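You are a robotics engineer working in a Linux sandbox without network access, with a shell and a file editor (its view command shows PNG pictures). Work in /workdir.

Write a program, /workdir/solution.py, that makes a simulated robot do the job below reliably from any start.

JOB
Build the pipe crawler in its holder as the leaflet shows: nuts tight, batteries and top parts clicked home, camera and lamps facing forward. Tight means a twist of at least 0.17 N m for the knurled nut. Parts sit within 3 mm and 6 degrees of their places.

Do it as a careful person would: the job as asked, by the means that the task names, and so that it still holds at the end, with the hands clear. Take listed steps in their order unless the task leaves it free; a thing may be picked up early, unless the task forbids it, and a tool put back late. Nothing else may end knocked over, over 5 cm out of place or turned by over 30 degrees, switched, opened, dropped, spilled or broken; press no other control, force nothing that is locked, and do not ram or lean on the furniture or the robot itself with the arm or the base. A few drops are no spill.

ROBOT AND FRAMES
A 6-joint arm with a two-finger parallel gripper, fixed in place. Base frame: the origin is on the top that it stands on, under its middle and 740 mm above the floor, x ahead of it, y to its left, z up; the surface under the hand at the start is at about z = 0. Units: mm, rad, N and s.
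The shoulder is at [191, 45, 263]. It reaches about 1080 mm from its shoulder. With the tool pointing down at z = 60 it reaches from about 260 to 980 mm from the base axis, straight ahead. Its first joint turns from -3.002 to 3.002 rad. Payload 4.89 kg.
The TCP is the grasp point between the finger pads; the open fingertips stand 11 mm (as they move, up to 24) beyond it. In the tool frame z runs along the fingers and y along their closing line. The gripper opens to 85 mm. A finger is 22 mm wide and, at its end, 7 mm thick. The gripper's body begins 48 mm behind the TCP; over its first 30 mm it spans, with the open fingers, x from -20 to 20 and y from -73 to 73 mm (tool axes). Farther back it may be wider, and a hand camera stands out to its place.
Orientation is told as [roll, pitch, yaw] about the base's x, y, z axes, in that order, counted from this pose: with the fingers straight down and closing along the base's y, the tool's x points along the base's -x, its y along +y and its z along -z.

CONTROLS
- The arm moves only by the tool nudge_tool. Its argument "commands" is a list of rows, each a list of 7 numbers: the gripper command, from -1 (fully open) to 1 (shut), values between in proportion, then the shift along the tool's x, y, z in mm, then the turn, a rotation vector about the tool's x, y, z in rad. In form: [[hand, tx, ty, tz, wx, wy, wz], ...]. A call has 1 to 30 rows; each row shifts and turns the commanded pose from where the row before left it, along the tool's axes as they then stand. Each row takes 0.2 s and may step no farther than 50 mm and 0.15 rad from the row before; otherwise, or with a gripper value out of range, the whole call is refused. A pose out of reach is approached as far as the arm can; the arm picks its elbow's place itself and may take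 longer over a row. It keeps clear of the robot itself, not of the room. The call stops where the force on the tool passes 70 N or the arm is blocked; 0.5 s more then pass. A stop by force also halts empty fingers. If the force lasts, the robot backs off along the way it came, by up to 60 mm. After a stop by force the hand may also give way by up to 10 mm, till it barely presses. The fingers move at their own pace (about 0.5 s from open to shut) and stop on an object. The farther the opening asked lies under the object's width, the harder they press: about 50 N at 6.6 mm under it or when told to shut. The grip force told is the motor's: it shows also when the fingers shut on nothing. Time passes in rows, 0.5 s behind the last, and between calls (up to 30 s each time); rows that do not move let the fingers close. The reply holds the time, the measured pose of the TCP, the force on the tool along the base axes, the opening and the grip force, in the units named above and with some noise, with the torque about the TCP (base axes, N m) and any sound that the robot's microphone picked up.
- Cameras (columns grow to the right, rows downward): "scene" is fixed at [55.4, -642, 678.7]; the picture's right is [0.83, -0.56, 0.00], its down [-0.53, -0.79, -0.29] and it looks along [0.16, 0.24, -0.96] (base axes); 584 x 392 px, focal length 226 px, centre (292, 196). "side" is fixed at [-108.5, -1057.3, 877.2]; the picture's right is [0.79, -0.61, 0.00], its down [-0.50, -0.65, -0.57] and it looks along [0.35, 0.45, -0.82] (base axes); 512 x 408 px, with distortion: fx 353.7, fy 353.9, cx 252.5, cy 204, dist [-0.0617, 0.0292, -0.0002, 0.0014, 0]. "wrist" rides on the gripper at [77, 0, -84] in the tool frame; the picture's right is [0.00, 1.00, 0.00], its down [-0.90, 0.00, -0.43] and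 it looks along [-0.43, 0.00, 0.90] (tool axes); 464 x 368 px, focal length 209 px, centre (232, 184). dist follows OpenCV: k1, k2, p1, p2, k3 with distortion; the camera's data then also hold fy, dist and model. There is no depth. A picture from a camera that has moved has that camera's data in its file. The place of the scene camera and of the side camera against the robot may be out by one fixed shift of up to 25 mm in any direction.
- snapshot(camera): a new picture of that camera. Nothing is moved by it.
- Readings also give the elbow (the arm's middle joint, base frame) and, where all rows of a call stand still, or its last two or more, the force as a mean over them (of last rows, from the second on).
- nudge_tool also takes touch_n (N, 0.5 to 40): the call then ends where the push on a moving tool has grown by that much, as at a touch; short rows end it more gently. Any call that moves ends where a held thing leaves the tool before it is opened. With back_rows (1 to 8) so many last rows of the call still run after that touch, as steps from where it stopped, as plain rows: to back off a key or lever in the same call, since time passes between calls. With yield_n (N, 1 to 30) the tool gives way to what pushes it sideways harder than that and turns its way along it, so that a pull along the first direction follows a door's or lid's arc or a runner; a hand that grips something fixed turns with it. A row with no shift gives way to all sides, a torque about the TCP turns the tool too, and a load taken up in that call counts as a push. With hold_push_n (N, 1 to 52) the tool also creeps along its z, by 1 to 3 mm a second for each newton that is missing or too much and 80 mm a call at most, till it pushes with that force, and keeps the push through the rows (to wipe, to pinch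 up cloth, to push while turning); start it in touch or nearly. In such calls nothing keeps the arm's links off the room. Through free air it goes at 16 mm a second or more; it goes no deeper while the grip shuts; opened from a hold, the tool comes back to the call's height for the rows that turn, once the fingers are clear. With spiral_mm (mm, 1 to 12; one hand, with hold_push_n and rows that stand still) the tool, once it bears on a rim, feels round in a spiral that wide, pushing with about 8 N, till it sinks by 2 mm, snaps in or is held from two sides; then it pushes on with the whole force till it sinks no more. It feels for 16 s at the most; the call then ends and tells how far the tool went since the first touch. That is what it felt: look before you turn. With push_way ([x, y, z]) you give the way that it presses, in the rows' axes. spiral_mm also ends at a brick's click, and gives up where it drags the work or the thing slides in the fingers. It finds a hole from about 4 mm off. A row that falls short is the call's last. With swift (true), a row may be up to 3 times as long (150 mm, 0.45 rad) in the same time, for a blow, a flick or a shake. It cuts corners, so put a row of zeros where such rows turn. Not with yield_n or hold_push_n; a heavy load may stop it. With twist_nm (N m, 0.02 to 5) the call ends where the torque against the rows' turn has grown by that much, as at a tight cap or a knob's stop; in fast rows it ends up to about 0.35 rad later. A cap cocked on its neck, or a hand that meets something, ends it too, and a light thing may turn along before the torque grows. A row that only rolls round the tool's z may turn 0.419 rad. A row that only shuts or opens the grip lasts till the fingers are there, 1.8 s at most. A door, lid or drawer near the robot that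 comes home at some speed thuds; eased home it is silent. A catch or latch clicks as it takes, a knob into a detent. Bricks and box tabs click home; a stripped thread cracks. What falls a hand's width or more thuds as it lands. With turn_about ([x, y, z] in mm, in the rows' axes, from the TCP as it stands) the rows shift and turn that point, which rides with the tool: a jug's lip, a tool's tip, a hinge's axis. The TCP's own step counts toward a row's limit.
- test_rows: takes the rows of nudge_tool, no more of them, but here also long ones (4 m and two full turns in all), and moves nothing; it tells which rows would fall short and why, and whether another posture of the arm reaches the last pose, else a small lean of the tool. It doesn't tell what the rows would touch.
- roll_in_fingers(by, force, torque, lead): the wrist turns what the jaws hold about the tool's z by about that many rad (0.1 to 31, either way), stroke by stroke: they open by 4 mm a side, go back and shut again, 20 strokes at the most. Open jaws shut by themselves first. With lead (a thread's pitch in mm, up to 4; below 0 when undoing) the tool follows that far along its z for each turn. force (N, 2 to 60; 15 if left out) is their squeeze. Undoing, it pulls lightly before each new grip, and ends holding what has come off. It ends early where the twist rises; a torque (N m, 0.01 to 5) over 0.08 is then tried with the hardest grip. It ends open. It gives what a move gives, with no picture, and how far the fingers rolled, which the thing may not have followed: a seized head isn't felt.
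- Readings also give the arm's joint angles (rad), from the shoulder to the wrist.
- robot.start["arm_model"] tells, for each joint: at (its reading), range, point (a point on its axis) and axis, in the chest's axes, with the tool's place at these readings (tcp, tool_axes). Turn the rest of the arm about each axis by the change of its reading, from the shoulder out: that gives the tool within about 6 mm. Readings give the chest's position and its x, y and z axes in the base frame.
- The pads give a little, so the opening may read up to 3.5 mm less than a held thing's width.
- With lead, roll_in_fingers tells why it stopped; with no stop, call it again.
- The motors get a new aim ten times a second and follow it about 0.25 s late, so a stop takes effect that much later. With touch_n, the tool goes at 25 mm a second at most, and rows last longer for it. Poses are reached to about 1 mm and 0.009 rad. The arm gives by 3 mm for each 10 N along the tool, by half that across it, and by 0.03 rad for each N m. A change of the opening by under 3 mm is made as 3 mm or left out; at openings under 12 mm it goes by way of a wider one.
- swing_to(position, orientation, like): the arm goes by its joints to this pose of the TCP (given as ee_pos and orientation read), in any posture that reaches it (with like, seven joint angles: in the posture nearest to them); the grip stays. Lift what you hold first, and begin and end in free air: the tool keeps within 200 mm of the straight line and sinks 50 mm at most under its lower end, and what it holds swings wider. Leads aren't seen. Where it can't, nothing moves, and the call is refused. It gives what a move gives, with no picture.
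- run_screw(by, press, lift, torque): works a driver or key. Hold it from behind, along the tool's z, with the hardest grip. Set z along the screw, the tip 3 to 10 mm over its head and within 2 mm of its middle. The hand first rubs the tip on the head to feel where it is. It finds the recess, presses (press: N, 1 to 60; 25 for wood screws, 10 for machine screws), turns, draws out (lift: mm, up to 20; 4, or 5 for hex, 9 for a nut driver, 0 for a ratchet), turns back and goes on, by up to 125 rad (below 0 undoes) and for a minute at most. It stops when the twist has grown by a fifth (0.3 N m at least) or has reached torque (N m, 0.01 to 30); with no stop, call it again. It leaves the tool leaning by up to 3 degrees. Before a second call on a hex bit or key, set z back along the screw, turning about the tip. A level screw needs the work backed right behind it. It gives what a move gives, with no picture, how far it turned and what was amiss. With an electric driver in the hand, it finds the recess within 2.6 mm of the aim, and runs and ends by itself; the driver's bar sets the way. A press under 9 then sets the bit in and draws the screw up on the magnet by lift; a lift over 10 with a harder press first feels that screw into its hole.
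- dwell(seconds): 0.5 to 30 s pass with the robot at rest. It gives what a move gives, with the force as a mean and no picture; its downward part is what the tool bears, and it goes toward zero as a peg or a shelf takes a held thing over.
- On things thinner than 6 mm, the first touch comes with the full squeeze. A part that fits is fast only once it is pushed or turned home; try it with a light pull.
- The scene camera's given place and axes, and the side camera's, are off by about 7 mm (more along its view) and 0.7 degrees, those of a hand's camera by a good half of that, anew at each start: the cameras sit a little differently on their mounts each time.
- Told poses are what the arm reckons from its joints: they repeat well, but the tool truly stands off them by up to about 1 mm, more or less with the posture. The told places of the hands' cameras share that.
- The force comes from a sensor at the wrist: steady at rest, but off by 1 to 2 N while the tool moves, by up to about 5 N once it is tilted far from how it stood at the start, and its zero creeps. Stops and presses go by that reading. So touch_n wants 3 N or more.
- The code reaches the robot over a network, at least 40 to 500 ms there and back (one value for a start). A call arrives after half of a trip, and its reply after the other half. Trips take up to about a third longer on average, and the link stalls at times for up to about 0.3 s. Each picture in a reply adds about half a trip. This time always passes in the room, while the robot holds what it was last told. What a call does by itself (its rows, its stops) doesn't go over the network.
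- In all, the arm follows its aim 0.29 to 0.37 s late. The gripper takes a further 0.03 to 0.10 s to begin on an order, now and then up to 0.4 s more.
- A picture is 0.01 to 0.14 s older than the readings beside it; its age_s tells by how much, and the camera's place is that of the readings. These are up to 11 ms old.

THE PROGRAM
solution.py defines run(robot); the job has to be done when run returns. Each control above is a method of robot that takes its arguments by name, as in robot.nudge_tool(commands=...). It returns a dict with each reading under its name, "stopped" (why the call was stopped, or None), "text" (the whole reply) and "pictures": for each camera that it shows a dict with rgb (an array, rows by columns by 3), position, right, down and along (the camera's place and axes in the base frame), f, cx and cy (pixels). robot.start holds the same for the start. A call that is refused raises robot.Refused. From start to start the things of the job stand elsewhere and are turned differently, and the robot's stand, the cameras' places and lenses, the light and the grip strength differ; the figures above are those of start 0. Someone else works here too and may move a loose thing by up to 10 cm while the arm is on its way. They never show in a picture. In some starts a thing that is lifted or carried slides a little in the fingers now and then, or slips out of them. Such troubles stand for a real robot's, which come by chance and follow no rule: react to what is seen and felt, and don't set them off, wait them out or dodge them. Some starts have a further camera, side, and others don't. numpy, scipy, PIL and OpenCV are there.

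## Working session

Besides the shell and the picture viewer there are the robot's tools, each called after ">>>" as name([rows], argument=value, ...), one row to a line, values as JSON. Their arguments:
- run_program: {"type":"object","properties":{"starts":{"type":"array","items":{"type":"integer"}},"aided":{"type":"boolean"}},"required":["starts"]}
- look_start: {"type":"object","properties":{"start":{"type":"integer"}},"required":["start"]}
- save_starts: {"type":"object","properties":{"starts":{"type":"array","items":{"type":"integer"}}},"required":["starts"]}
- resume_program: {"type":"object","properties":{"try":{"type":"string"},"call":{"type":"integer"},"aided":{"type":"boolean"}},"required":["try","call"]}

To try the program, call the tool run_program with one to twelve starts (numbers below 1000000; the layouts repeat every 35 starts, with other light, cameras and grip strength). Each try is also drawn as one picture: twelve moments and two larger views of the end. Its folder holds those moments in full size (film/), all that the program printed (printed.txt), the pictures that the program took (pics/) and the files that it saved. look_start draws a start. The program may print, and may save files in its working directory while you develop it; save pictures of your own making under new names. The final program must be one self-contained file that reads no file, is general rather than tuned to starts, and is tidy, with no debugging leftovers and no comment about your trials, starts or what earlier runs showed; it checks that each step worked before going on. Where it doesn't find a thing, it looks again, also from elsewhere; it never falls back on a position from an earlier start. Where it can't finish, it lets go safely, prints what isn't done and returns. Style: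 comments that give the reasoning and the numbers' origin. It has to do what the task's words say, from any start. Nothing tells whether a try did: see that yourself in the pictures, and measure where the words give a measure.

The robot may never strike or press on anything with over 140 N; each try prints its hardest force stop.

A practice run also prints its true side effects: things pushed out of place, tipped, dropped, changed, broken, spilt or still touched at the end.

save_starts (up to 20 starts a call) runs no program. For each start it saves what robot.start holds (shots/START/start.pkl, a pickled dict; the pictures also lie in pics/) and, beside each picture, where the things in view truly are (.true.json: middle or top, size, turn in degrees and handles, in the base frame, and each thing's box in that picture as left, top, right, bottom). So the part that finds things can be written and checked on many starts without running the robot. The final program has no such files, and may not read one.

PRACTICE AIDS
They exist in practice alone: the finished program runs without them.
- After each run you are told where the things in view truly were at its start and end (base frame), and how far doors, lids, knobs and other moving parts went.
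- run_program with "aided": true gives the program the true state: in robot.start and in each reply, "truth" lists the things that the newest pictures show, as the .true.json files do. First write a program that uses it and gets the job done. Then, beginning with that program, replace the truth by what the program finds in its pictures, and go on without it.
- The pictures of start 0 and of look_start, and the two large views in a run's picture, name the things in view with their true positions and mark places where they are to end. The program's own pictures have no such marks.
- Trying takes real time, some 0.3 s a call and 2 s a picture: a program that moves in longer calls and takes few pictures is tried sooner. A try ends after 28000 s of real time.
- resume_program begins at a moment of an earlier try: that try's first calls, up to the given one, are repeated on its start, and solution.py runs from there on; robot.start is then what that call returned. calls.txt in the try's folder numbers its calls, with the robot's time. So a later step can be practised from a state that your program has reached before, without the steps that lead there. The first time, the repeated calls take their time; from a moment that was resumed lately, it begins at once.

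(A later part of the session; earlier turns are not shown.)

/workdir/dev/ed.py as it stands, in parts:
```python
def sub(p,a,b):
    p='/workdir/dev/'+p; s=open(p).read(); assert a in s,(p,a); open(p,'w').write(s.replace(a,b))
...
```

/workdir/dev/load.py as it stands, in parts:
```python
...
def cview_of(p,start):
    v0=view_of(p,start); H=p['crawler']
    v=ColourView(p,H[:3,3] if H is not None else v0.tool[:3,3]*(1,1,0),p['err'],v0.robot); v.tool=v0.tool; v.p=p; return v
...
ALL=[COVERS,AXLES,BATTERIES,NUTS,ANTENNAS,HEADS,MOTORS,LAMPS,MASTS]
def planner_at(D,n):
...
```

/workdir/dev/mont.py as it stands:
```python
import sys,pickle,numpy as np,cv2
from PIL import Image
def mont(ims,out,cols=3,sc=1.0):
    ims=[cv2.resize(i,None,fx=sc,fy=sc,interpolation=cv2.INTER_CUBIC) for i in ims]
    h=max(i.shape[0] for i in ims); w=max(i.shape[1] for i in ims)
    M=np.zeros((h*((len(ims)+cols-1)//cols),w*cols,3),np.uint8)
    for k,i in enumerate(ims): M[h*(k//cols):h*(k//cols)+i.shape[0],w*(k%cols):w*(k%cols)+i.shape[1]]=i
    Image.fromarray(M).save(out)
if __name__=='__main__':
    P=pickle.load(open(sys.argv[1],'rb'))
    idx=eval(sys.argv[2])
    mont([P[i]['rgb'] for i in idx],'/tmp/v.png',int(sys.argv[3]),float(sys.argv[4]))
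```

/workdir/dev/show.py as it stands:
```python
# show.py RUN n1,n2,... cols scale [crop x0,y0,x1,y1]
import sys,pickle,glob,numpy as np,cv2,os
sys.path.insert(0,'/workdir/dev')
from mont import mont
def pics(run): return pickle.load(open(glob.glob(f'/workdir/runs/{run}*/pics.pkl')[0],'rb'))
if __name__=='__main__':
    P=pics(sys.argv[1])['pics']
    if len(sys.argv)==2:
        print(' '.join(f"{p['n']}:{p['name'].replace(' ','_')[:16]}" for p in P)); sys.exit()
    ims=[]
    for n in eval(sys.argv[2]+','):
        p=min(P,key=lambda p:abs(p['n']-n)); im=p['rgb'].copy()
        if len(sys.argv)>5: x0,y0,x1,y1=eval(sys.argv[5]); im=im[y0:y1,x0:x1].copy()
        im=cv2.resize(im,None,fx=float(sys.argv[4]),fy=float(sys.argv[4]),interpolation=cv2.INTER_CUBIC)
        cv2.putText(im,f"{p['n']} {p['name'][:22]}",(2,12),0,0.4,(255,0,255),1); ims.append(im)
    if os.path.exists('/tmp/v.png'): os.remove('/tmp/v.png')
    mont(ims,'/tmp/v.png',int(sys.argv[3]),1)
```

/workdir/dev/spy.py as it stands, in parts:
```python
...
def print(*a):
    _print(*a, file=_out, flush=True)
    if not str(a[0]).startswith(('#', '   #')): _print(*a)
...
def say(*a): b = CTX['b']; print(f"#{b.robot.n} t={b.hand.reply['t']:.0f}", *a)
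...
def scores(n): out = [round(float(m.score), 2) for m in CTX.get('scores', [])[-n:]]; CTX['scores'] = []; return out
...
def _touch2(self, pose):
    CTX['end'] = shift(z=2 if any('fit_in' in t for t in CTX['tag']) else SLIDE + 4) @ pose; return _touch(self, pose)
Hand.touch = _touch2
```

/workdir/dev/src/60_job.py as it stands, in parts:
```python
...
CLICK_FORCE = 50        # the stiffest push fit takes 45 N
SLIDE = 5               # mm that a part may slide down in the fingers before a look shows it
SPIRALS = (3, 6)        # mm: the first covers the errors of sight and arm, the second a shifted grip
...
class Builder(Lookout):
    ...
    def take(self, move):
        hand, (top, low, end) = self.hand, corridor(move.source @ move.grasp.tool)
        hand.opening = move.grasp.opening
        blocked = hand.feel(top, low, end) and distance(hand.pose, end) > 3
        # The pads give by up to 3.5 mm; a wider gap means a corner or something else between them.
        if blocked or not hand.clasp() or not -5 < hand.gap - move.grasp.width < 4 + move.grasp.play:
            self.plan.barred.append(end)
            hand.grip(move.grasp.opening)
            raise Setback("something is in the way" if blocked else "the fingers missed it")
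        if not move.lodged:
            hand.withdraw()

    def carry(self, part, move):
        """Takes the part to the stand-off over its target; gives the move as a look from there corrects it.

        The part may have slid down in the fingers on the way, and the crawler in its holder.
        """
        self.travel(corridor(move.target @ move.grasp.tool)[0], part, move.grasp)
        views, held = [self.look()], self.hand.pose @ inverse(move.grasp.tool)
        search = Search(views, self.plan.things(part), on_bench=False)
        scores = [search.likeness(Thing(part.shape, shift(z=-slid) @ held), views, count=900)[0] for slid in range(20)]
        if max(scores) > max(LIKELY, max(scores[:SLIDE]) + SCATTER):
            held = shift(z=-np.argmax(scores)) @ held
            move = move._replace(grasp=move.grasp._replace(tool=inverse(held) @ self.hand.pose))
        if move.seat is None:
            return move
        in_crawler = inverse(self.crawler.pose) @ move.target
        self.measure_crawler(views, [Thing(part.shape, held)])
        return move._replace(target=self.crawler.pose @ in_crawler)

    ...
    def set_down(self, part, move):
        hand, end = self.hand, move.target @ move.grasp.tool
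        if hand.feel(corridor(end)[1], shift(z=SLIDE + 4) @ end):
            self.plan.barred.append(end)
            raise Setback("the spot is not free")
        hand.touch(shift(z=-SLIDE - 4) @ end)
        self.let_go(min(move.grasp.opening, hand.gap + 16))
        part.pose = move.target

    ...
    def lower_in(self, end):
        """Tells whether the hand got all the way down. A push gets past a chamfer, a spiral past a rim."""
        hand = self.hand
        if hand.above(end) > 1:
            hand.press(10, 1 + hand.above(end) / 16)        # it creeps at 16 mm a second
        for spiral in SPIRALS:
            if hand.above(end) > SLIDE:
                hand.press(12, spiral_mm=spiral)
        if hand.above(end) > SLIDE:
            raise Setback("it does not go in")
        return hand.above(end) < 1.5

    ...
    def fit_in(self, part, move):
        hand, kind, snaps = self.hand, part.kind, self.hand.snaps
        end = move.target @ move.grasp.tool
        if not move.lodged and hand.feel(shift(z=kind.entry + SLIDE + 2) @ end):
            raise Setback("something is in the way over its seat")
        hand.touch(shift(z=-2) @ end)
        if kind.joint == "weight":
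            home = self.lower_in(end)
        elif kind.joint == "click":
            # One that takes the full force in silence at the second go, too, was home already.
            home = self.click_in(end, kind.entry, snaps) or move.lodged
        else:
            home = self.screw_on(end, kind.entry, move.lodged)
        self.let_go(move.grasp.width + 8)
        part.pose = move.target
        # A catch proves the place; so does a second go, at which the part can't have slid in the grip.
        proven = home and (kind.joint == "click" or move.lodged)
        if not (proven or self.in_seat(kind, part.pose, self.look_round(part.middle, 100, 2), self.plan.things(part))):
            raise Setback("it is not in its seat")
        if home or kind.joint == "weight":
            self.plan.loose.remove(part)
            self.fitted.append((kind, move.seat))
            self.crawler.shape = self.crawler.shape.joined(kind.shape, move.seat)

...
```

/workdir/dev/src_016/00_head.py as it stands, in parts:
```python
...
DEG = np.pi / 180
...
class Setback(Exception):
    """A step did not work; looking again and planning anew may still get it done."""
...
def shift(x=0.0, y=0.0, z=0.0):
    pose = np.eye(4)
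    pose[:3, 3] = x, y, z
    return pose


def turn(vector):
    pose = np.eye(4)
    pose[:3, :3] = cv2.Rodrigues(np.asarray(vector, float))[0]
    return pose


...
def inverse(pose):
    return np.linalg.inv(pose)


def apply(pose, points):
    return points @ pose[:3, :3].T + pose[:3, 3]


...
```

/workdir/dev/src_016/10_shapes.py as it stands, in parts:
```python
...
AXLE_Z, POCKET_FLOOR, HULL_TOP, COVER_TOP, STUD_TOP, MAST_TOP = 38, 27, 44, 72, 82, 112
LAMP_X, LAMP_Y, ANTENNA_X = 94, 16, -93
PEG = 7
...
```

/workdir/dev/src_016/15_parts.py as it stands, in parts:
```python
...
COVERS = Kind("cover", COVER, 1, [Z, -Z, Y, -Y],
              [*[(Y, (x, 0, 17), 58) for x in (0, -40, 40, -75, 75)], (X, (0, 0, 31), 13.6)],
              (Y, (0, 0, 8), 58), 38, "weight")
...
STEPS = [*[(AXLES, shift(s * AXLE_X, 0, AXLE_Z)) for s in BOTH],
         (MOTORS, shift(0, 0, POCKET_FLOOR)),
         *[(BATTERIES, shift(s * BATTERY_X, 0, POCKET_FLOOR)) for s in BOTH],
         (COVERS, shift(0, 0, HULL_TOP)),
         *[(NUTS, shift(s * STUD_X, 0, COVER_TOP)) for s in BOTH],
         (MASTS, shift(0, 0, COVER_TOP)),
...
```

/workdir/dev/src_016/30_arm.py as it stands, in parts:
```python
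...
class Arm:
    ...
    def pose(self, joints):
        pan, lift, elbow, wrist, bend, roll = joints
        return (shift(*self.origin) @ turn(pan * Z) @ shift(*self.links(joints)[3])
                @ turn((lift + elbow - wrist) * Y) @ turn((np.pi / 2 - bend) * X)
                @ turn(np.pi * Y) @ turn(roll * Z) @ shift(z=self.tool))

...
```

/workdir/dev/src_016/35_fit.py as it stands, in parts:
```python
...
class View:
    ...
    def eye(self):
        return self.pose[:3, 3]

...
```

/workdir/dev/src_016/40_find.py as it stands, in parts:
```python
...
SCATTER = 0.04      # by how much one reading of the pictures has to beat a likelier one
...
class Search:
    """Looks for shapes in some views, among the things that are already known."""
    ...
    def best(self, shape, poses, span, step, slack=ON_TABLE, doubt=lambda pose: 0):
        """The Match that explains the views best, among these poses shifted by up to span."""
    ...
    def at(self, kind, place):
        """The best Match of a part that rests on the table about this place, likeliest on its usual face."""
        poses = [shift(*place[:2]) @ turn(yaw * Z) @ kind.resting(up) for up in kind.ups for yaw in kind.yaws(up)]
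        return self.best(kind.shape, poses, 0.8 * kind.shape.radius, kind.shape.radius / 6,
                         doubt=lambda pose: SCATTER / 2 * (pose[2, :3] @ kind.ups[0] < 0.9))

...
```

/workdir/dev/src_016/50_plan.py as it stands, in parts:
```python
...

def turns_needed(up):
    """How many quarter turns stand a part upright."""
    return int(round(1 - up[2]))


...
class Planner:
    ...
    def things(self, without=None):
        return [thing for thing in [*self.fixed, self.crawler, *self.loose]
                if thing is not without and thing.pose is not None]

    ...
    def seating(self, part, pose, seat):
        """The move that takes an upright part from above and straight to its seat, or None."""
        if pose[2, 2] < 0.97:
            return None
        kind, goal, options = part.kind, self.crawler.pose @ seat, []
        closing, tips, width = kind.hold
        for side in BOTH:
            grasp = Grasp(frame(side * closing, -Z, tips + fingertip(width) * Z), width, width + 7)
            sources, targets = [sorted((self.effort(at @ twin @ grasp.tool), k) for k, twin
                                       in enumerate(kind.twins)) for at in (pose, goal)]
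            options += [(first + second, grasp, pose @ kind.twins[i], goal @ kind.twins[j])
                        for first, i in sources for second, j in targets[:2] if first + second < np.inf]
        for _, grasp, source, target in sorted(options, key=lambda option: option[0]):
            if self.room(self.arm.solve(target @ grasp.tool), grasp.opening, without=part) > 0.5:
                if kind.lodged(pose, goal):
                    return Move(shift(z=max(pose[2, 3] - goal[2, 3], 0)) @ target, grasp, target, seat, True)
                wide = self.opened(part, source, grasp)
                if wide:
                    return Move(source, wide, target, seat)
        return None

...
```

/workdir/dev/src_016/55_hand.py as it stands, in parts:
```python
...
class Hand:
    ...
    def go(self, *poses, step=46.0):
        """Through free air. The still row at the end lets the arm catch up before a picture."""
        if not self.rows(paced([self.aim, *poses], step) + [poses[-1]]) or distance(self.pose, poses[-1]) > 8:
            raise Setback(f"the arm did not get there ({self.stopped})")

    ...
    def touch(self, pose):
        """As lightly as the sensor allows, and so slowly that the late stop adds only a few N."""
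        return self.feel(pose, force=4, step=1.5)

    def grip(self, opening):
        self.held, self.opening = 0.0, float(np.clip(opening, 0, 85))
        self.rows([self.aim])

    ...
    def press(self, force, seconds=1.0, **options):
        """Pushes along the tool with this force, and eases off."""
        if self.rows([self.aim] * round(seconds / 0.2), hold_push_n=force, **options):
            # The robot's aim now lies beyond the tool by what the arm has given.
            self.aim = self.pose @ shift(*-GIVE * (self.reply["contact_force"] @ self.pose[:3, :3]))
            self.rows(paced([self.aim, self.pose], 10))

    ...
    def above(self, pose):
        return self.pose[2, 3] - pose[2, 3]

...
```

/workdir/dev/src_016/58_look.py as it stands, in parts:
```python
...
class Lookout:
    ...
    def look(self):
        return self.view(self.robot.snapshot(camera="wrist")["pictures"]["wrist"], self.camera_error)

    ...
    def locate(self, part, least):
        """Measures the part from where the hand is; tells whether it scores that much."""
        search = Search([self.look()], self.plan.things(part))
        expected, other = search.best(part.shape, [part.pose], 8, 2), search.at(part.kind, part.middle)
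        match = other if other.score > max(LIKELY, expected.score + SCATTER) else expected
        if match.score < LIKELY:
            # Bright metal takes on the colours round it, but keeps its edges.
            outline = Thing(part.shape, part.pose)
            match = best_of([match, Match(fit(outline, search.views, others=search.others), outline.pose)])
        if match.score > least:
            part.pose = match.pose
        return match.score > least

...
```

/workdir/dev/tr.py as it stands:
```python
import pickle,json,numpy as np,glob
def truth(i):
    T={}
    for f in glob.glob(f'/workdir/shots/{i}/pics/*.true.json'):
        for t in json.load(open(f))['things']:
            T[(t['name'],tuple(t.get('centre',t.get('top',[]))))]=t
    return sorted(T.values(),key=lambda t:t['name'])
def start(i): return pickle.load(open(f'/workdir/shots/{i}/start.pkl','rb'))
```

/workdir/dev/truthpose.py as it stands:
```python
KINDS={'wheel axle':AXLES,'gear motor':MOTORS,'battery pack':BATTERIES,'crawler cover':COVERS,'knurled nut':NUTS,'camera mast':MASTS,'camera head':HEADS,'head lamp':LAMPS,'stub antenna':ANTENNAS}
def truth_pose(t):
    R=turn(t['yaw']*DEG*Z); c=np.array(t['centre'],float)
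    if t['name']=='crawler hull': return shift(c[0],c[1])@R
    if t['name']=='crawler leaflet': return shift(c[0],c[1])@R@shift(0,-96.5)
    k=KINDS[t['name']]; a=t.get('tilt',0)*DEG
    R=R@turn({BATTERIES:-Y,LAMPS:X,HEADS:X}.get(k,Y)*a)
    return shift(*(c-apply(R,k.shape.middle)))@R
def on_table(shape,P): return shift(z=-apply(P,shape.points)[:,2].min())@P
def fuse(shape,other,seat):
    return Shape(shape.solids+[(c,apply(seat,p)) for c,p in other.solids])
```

```bash
cd /workdir/dev; ./py <<'EOF'
from load import *
import collections
by=collections.defaultdict(list)
for run in sorted(glob.glob('/workdir/runs/01[467]*')):
    D=pics(os.path.basename(run)); P=D['pics'][-3:]
    if not P[-1]['name'].startswith('inspect'): continue
    ts={ (t['name'],tuple(t['centre'])):t for p in P for t in p['truth']}.values()
    cov=[t for t in ts if t['name']=='crawler cover']; hull=[t for t in ts if t['name']=='crawler hull']
    if not cov: continue
    C=shift(*cov[0]['centre'][:2])@turn(cov[0]['yaw']*DEG*Z)
    for t in ts:
        c=apply(inverse(C),np.array(t['centre'],float))
        if np.hypot(*c[:2])<110: by[t['name'],int(np.sign(round(c[0]/20))),int(np.sign(round(c[1]/20)))].append(c)
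for k,v in sorted(by.items()): v=np.array(v); print(k,len(v),v.mean(0).round(2),v.std(0).round(2))
for kind,seat in STEPS: print(kind.name,apply(seat,kind.shape.middle))
EOF
```

```text
('battery pack', -1, 0) 30 [-37.02   0.14  45.97] [0.77 0.68 0.18]
('battery pack', 1, 0) 30 [37.07  0.13 45.97] [0.67 0.74 0.18]
('camera head', 0, 0) 30 [  2.45   0.08 131.07] [0.38 0.47 0.25]
('camera mast', 0, 0) 30 [ 0.  0. 95.] [0. 0. 0.]
('crawler cover', 0, 0) 30 [ 0.    0.   61.03] [0.   0.   0.18]
('crawler hull', 0, 0) 30 [-0.08  0.06 52.  ] [0.73 0.57 0.  ]
('gear motor', 0, 0) 30 [-0.13  0.05 45.97] [0.73 0.62 0.18]
('head lamp', 1, -1) 30 [ 95.88 -15.93  85.  ] [0.35 0.62 0.  ]
('head lamp', 1, 1) 30 [96.12 16.1  85.  ] [0.41 0.73 0.  ]
('knurled nut', -1, 0) 30 [-60.08   0.13  78.03] [0.79 0.64 0.18]
('knurled nut', 1, 0) 30 [59.96  0.11 78.03] [0.75 0.82 0.18]
('stub antenna', -1, 0) 30 [-94.02   0.15  99.  ] [0.39 0.57 0.  ]
('wheel axle', -1, 0) 30 [-79.04   0.05  38.  ] [0.91 0.96 0.  ]
('wheel axle', 1, 0) 30 [79.12 -0.04 38.  ] [0.73 1.3  0.  ]
wheel axle [-79.   0.  38.]
wheel axle [79.  0. 38.]
gear motor [ 0.   0.  45.5]
battery pack [-37.    0.   45.6]
battery pack [37.   0.  45.6]
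cover [ 0.   0.  61.4]
knurled nut [-60.    0.   79.6]
knurled nut [60.   0.  79.6]
camera mast [ 0.    0.   95.65]
camera head [  2.4   0.  132. ]
antenna [-93.     0.    99.75]
head lamp [ 96.   -16.    85.85]
head lamp [96.   16.   85.85]
```

```bash
cd /workdir/dev; ./py <<'EOF'
from ed import *
sub('src/10_shapes.py',"94, 16, -93","94, 16, -94")
J='src/60_job.py'
sub(J,"SLIDE = 5               # mm that a part may slide down in the fingers before a look shows it","SLIDE = 8               # mm that a part may slide down in the fingers before a look is sure to show it")
sub(J,"max(scores[:SLIDE]) + SCATTER","max(scores[:SLIDE // 2]) + SCATTER")
sub(J,'''            if hand.above(end) > SLIDE:
                hand.press(12''','''            if hand.above(end) > SLIDE / 2:
                hand.press(12''')
sub(J,"hand.touch(shift(z=-2) @ end)","hand.touch(shift(z=-SLIDE / 2) @ end)")
sub(J,"shift(z=SLIDE + 4) @ end","shift(z=SLIDE + 2) @ end")
sub(J,"shift(z=-SLIDE - 4) @ end","shift(z=-SLIDE - 2) @ end")
sub('spy.py',"shift(z=2 if any('fit_in' in t for t in CTX['tag']) else SLIDE + 4)","shift(z=SLIDE / 2 if any('fit_in' in t for t in CTX['tag']) else SLIDE + 2)")
EOF
cat > tflip.py <<'EOF'
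from load import *
K={k.name:k for k in ALL}
for run in sorted(glob.glob('/workdir/runs/01[67]*')):
    run=os.path.basename(run); D=pics(run); line=[]
    for p,q in zip(D['pics'],D['pics'][1:]):
        if p['name'].startswith('locate') and p['name'].split(' ',1)[1] in('head lamp','camera head','cover'):
            kind=K[p['name'].split(' ',1)[1]]
            ts=[t for t in p['truth'] or [] if KINDS.get(t['name']) is kind]
            if not ts: continue
            t=min(ts,key=lambda t:np.linalg.norm(t['centre']-p['ee'][:3,3]))
            if t['tilt']>5 or t['centre'][2]>30: continue
            P,_=planner_at(D,p['n']); v=cview_of(p,D['start']); TP=on_table(kind.shape,truth_pose(t))
            others=[x for x in P.things() if not (isinstance(x,Part) and x.kind is kind and np.linalg.norm(x.middle-t['centre'])<30)]
            S=Search([v],others)
            sc=[S.best(kind.shape,[TP@w],8,2).score for w in (np.eye(4),turn(np.pi*Z),turn(np.pi/2*Z),turn(-np.pi/2*Z))[:2 if kind is COVERS else 4]]
            line.append(f"{kind.name.split()[-1][:4]} {sc[0]:.2f} "+' '.join(f"{100*(sc[0]-s):.0f}" for s in sc[1:]))
    print(run[-3:],' | '.join(line))
EOF
python3 tflip.py
```

```text
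185 cove 0.83 5 | head 0.69 13 25 23 | lamp 0.70 6 12 4 | lamp 0.68 5 12 4 | lamp 0.66 6 1 13
186 cove 0.81 5 | cove 0.78 5 | cove 0.78 3 | head 0.68 13 27 25 | lamp 0.67 5 9 2
187 cove 0.81 6 | head 0.76 16 32 34 | lamp 0.78 6 7 13 | lamp 0.77 6 6 15
188 cove 0.84 7 | head 0.75 10 31 31 | lamp 0.75 7 11 6 | lamp 0.71 7 14 4
189 cove 0.81 7 | head 0.76 11 32 30 | head 0.77 15 33 34 | lamp 0.76 5 3 14 | lamp 0.79 7 14 5
190 cove 0.81 6 | head 0.75 14 30 32 | lamp 0.73 6 8 17 | lamp 0.73 6 9 14
191 cove 0.83 7 | head 0.76 14 31 32 | lamp 0.79 7 7 17 | lamp 0.77 6 5 14
192 cove 0.79 5 | cove 0.75 4 | cove 0.78 9 | head 0.65 15 23 25 | lamp 0.59 7 0 14 | lamp 0.65 6 16 4
193 cove 0.79 7 | head 0.76 12 31 34 | lamp 0.72 8 6 29 | lamp 0.80 6 12 4
194 cove 0.82 5 | head 0.71 9 29 30 | lamp 0.75 5 7 15 | lamp 0.73 5 11 3
195 cove 0.84 6 | cove 0.85 6 | head 0.73 11 29 31 | lamp 0.74 15 8 18 | lamp 0.72 4 5 18
196 cove 0.82 5 | head 0.76 15 31 35 | lamp 0.77 6 14 4 | lamp 0.76 6 3 18
197 cove 0.85 7 | head 0.77 17 31 31 | lamp 0.81 8 7 17 | lamp 0.79 9 15 4
198 cove 0.82 6 | head 0.79 24 31 31 | lamp 0.70 7 3 14 | lamp 0.71 6 4 15
199 cove 0.76 4 | cove 0.82 6 | head 0.74 13 33 30 | lamp 0.76 9 16 6 | lamp 0.70 5 10 18
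200 cove 0.84 7 | head 0.73 17 27 27 | lamp 0.74 7 13 5 | lamp 0.76 8 6 15
201 cove 0.82 7 | head 0.77 9 33 31 | lamp 0.83 8 14 7 | lamp 0.80 8 5 15
202 cove 0.84 6 | cove 0.84 7 | head 0.83 27 35 34 | lamp 0.75 6 4 13 | lamp 0.74 6 14 3
203 cove 0.85 7 | head 0.76 13 35 34 | head 0.76 14 32 32 | lamp 0.72 5 3 16 | lamp 0.77 6 8 16
204 cove 0.78 4 | cove 0.78 4 | head 0.70 9 31 30 | lamp 0.66 3 4 13 | lamp 0.70 5 11 8
205 cove 0.83 5 | head 0.82 25 34 33 | lamp 0.76 6 6 18 | lamp 0.75 5 9 17
206 cove 0.81 8 | head 0.76 14 31 34 | lamp 0.75 6 11 5 | lamp 0.78 6 5 13
207 cove 0.82 5 | head 0.75 14 31 34 | lamp 0.76 6 12 5 | lamp 0.72 8 6 18
208 cove 0.80 6 | head 0.74 16 31 30 | lamp 0.74 6 15 4 | lamp 0.75 6 14 4
```

```bash
cd /workdir; python3 - <<'EOF'
import glob,re,collections
import numpy as np
gaps=collections.defaultdict(list)
for f in sorted(glob.glob('runs/01[467]_*/log.txt')):
    last=None
    for l in open(f):
        m=re.search(r'locate (.*) \[([\d.-]+), ([\d.-]+)\] (\w+) (.*)',l)
        if m:
            last=m[1]; a,b=float(m[2]),float(m[3])
            if b-a>0.025 and a>0.4 and ('lamp' in last or 'cover' in last or 'head' in last): print(f[5:17],l.strip()[:120])
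        m=re.search(r'take (\w+) .*gap ([\d.]+) of ([\d.]+)',l)
        if m: gaps[last,float(m[3])].append(float(m[2])-float(m[3]))
for k,v in sorted(gaps.items()): print(k,len(v),round(min(v),1),round(np.median(v),1),round(max(v),1))
EOF
```

```text
014_start114 #158 t=408 locate cover [0.74, 0.83] True err [-0.1 -0.2 -0.6] 0deg tilt 0/0 z 18
016_start193 #405 t=1262 locate head lamp [0.68, 0.76] True err [ 0.1  0.2 -0. ] 0deg tilt 90/90 z 10
016_start196 #187 t=519 locate cover [0.79, 0.82] True err [ 1.9 -0.5 -0.6] 1deg tilt 0/0 z 18
017_start199 #231 t=579 locate cover [0.73, 0.76] True err [ 0.2  0.9 -1.1] 179deg tilt 0/0 z 18
017_start201 #309 t=1095 locate head lamp [0.73, 0.76] True err [-0.1  0.5  0.4] 1deg tilt 90/90 z 10
017_start203 #377 t=1320 locate head lamp [0.57, 0.62] True err [-1.8 -3.4  2. ] 90deg tilt 90/90 z 10 !!
('antenna', 11.2) 7 -0.4 -0.3 0.1
('antenna', 21.8) 72 0.0 0.2 0.3
('battery pack', 24.0) 2 0.0 0.0 0.0
('battery pack', 35.8) 161 0.0 0.2 0.3
('battery pack', 36.6) 3 0.1 0.3 1.0
('camera head', 32.0) 33 -0.2 0.0 0.1
('camera head', 40.0) 2 0.0 0.1 0.1
('camera head', 44.8) 49 -0.1 0.1 0.4
('camera mast', 17.2) 36 0.6 0.8 1.0
('camera mast', 27.6) 41 0.3 0.4 0.6
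('camera mast', 31.200000000000003) 1 -3.3 -3.3 -3.3
('camera mast', 47.3) 2 0.7 0.8 0.8
('cover', 58.0) 40 -0.1 0.0 0.1
('gear motor', 34.0) 35 -0.2 0.0 0.1
('gear motor', 35.8) 2 0.2 0.2 0.2
('head lamp', 24.0) 141 -0.1 0.0 0.2
('head lamp', 27.7) 5 0.2 0.3 5.6
('knurled nut', 25.4) 89 -2.4 -0.9 1.5
('wheel axle', 16.0) 78 0.6 0.8 1.3
```

```bash
cd /workdir/dev; ./py <<'EOF'
from ed import *
L='src/58_look.py'
sub(L,'''        search = Search([self.look()], self.plan.things(part))
        expected, other = search.best(part.shape, [part.pose], 8, 2), search.at(part.kind, part.middle)
''','''        search, poses = Search([self.look()], self.plan.things(part)), [part.pose]
        if len(part.kind.twins) == 1 and part.pose[2, 2] > UPRIGHT_COSINE:
            # Only a lens or a peg tells its front from its back, and it would fit either way round.
            # So this look, the closest, decides between the two without favour.
            poses.append(part.pose @ turn(np.pi * Z))
        expected, other = search.best(part.shape, poses, 8, 2), search.at(part.kind, part.middle)
''')
sub(L,"part.pose[2, 2] > UPRIGHT_COSINE","stands(part.pose)")
P='src/50_plan.py'
sub(P,"        if pose[2, 2] < 0.97:\n","        if not stands(pose):\n")
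sub(P,'''def turns_needed(up):''','''def stands(pose):
    """Whether a part is upright within 14 degrees, which flat pads can still square up."""
    return pose[2, 2] > np.cos(14 * DEG)


def turns_needed(up):''')
sub('src/60_job.py',"not -5 < hand.gap - move.grasp.width < 4 + move.grasp.play","not -3.5 < hand.gap - move.grasp.width < 4 + move.grasp.play")
sub('src/60_job.py',"# The pads give by up to 3.5 mm; a wider gap means a corner or something else between them.","# The pads give by up to 3.5 mm; any other gap means other faces or a corner between them.")
EOF
cat > drop.py <<'EOF'
# fault injection: drops parts over the crawler
_carry0 = Builder.carry
def _dropping(self, part, move):
    if 'rng' not in CTX:
        CTX['rng'] = np.random.default_rng(int(abs(self.robot.start['pictures']['wrist']['rgb'].astype(int).sum())))
        CTX['todo'] = set(CTX['rng'].choice(13, 4, replace=False).tolist()); print('drops at', sorted(CTX['todo']))
    move = _carry0(self, part, move)
    if move.seat is not None and len(self.fitted) in CTX['todo']:
        CTX['todo'].discard(len(self.fitted)); r = CTX['rng']
        x, y = r.uniform(-100, 100), r.uniform(-35, 35)
        d = (apply(self.crawler.pose, np.array([x, y, 0])) - move.target[:3, 3]) * (1, 1, 0)
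        self.hand.go(shift(*d) @ shift(z=25) @ self.hand.pose)
        g = self.hand.gap; self.hand.grip(g + 25); self.hand.grip(0)
        say('DROP', part.kind.name, 'step', len(self.fitted), round(x), round(y))
        raise Setback('it slipped from the grip (injected)')
    return move
Builder.carry = _dropping
EOF
./build.sh dev drop.py; rm -f log.txt ../log.txt
```

```text
1933 ../solution.py
```

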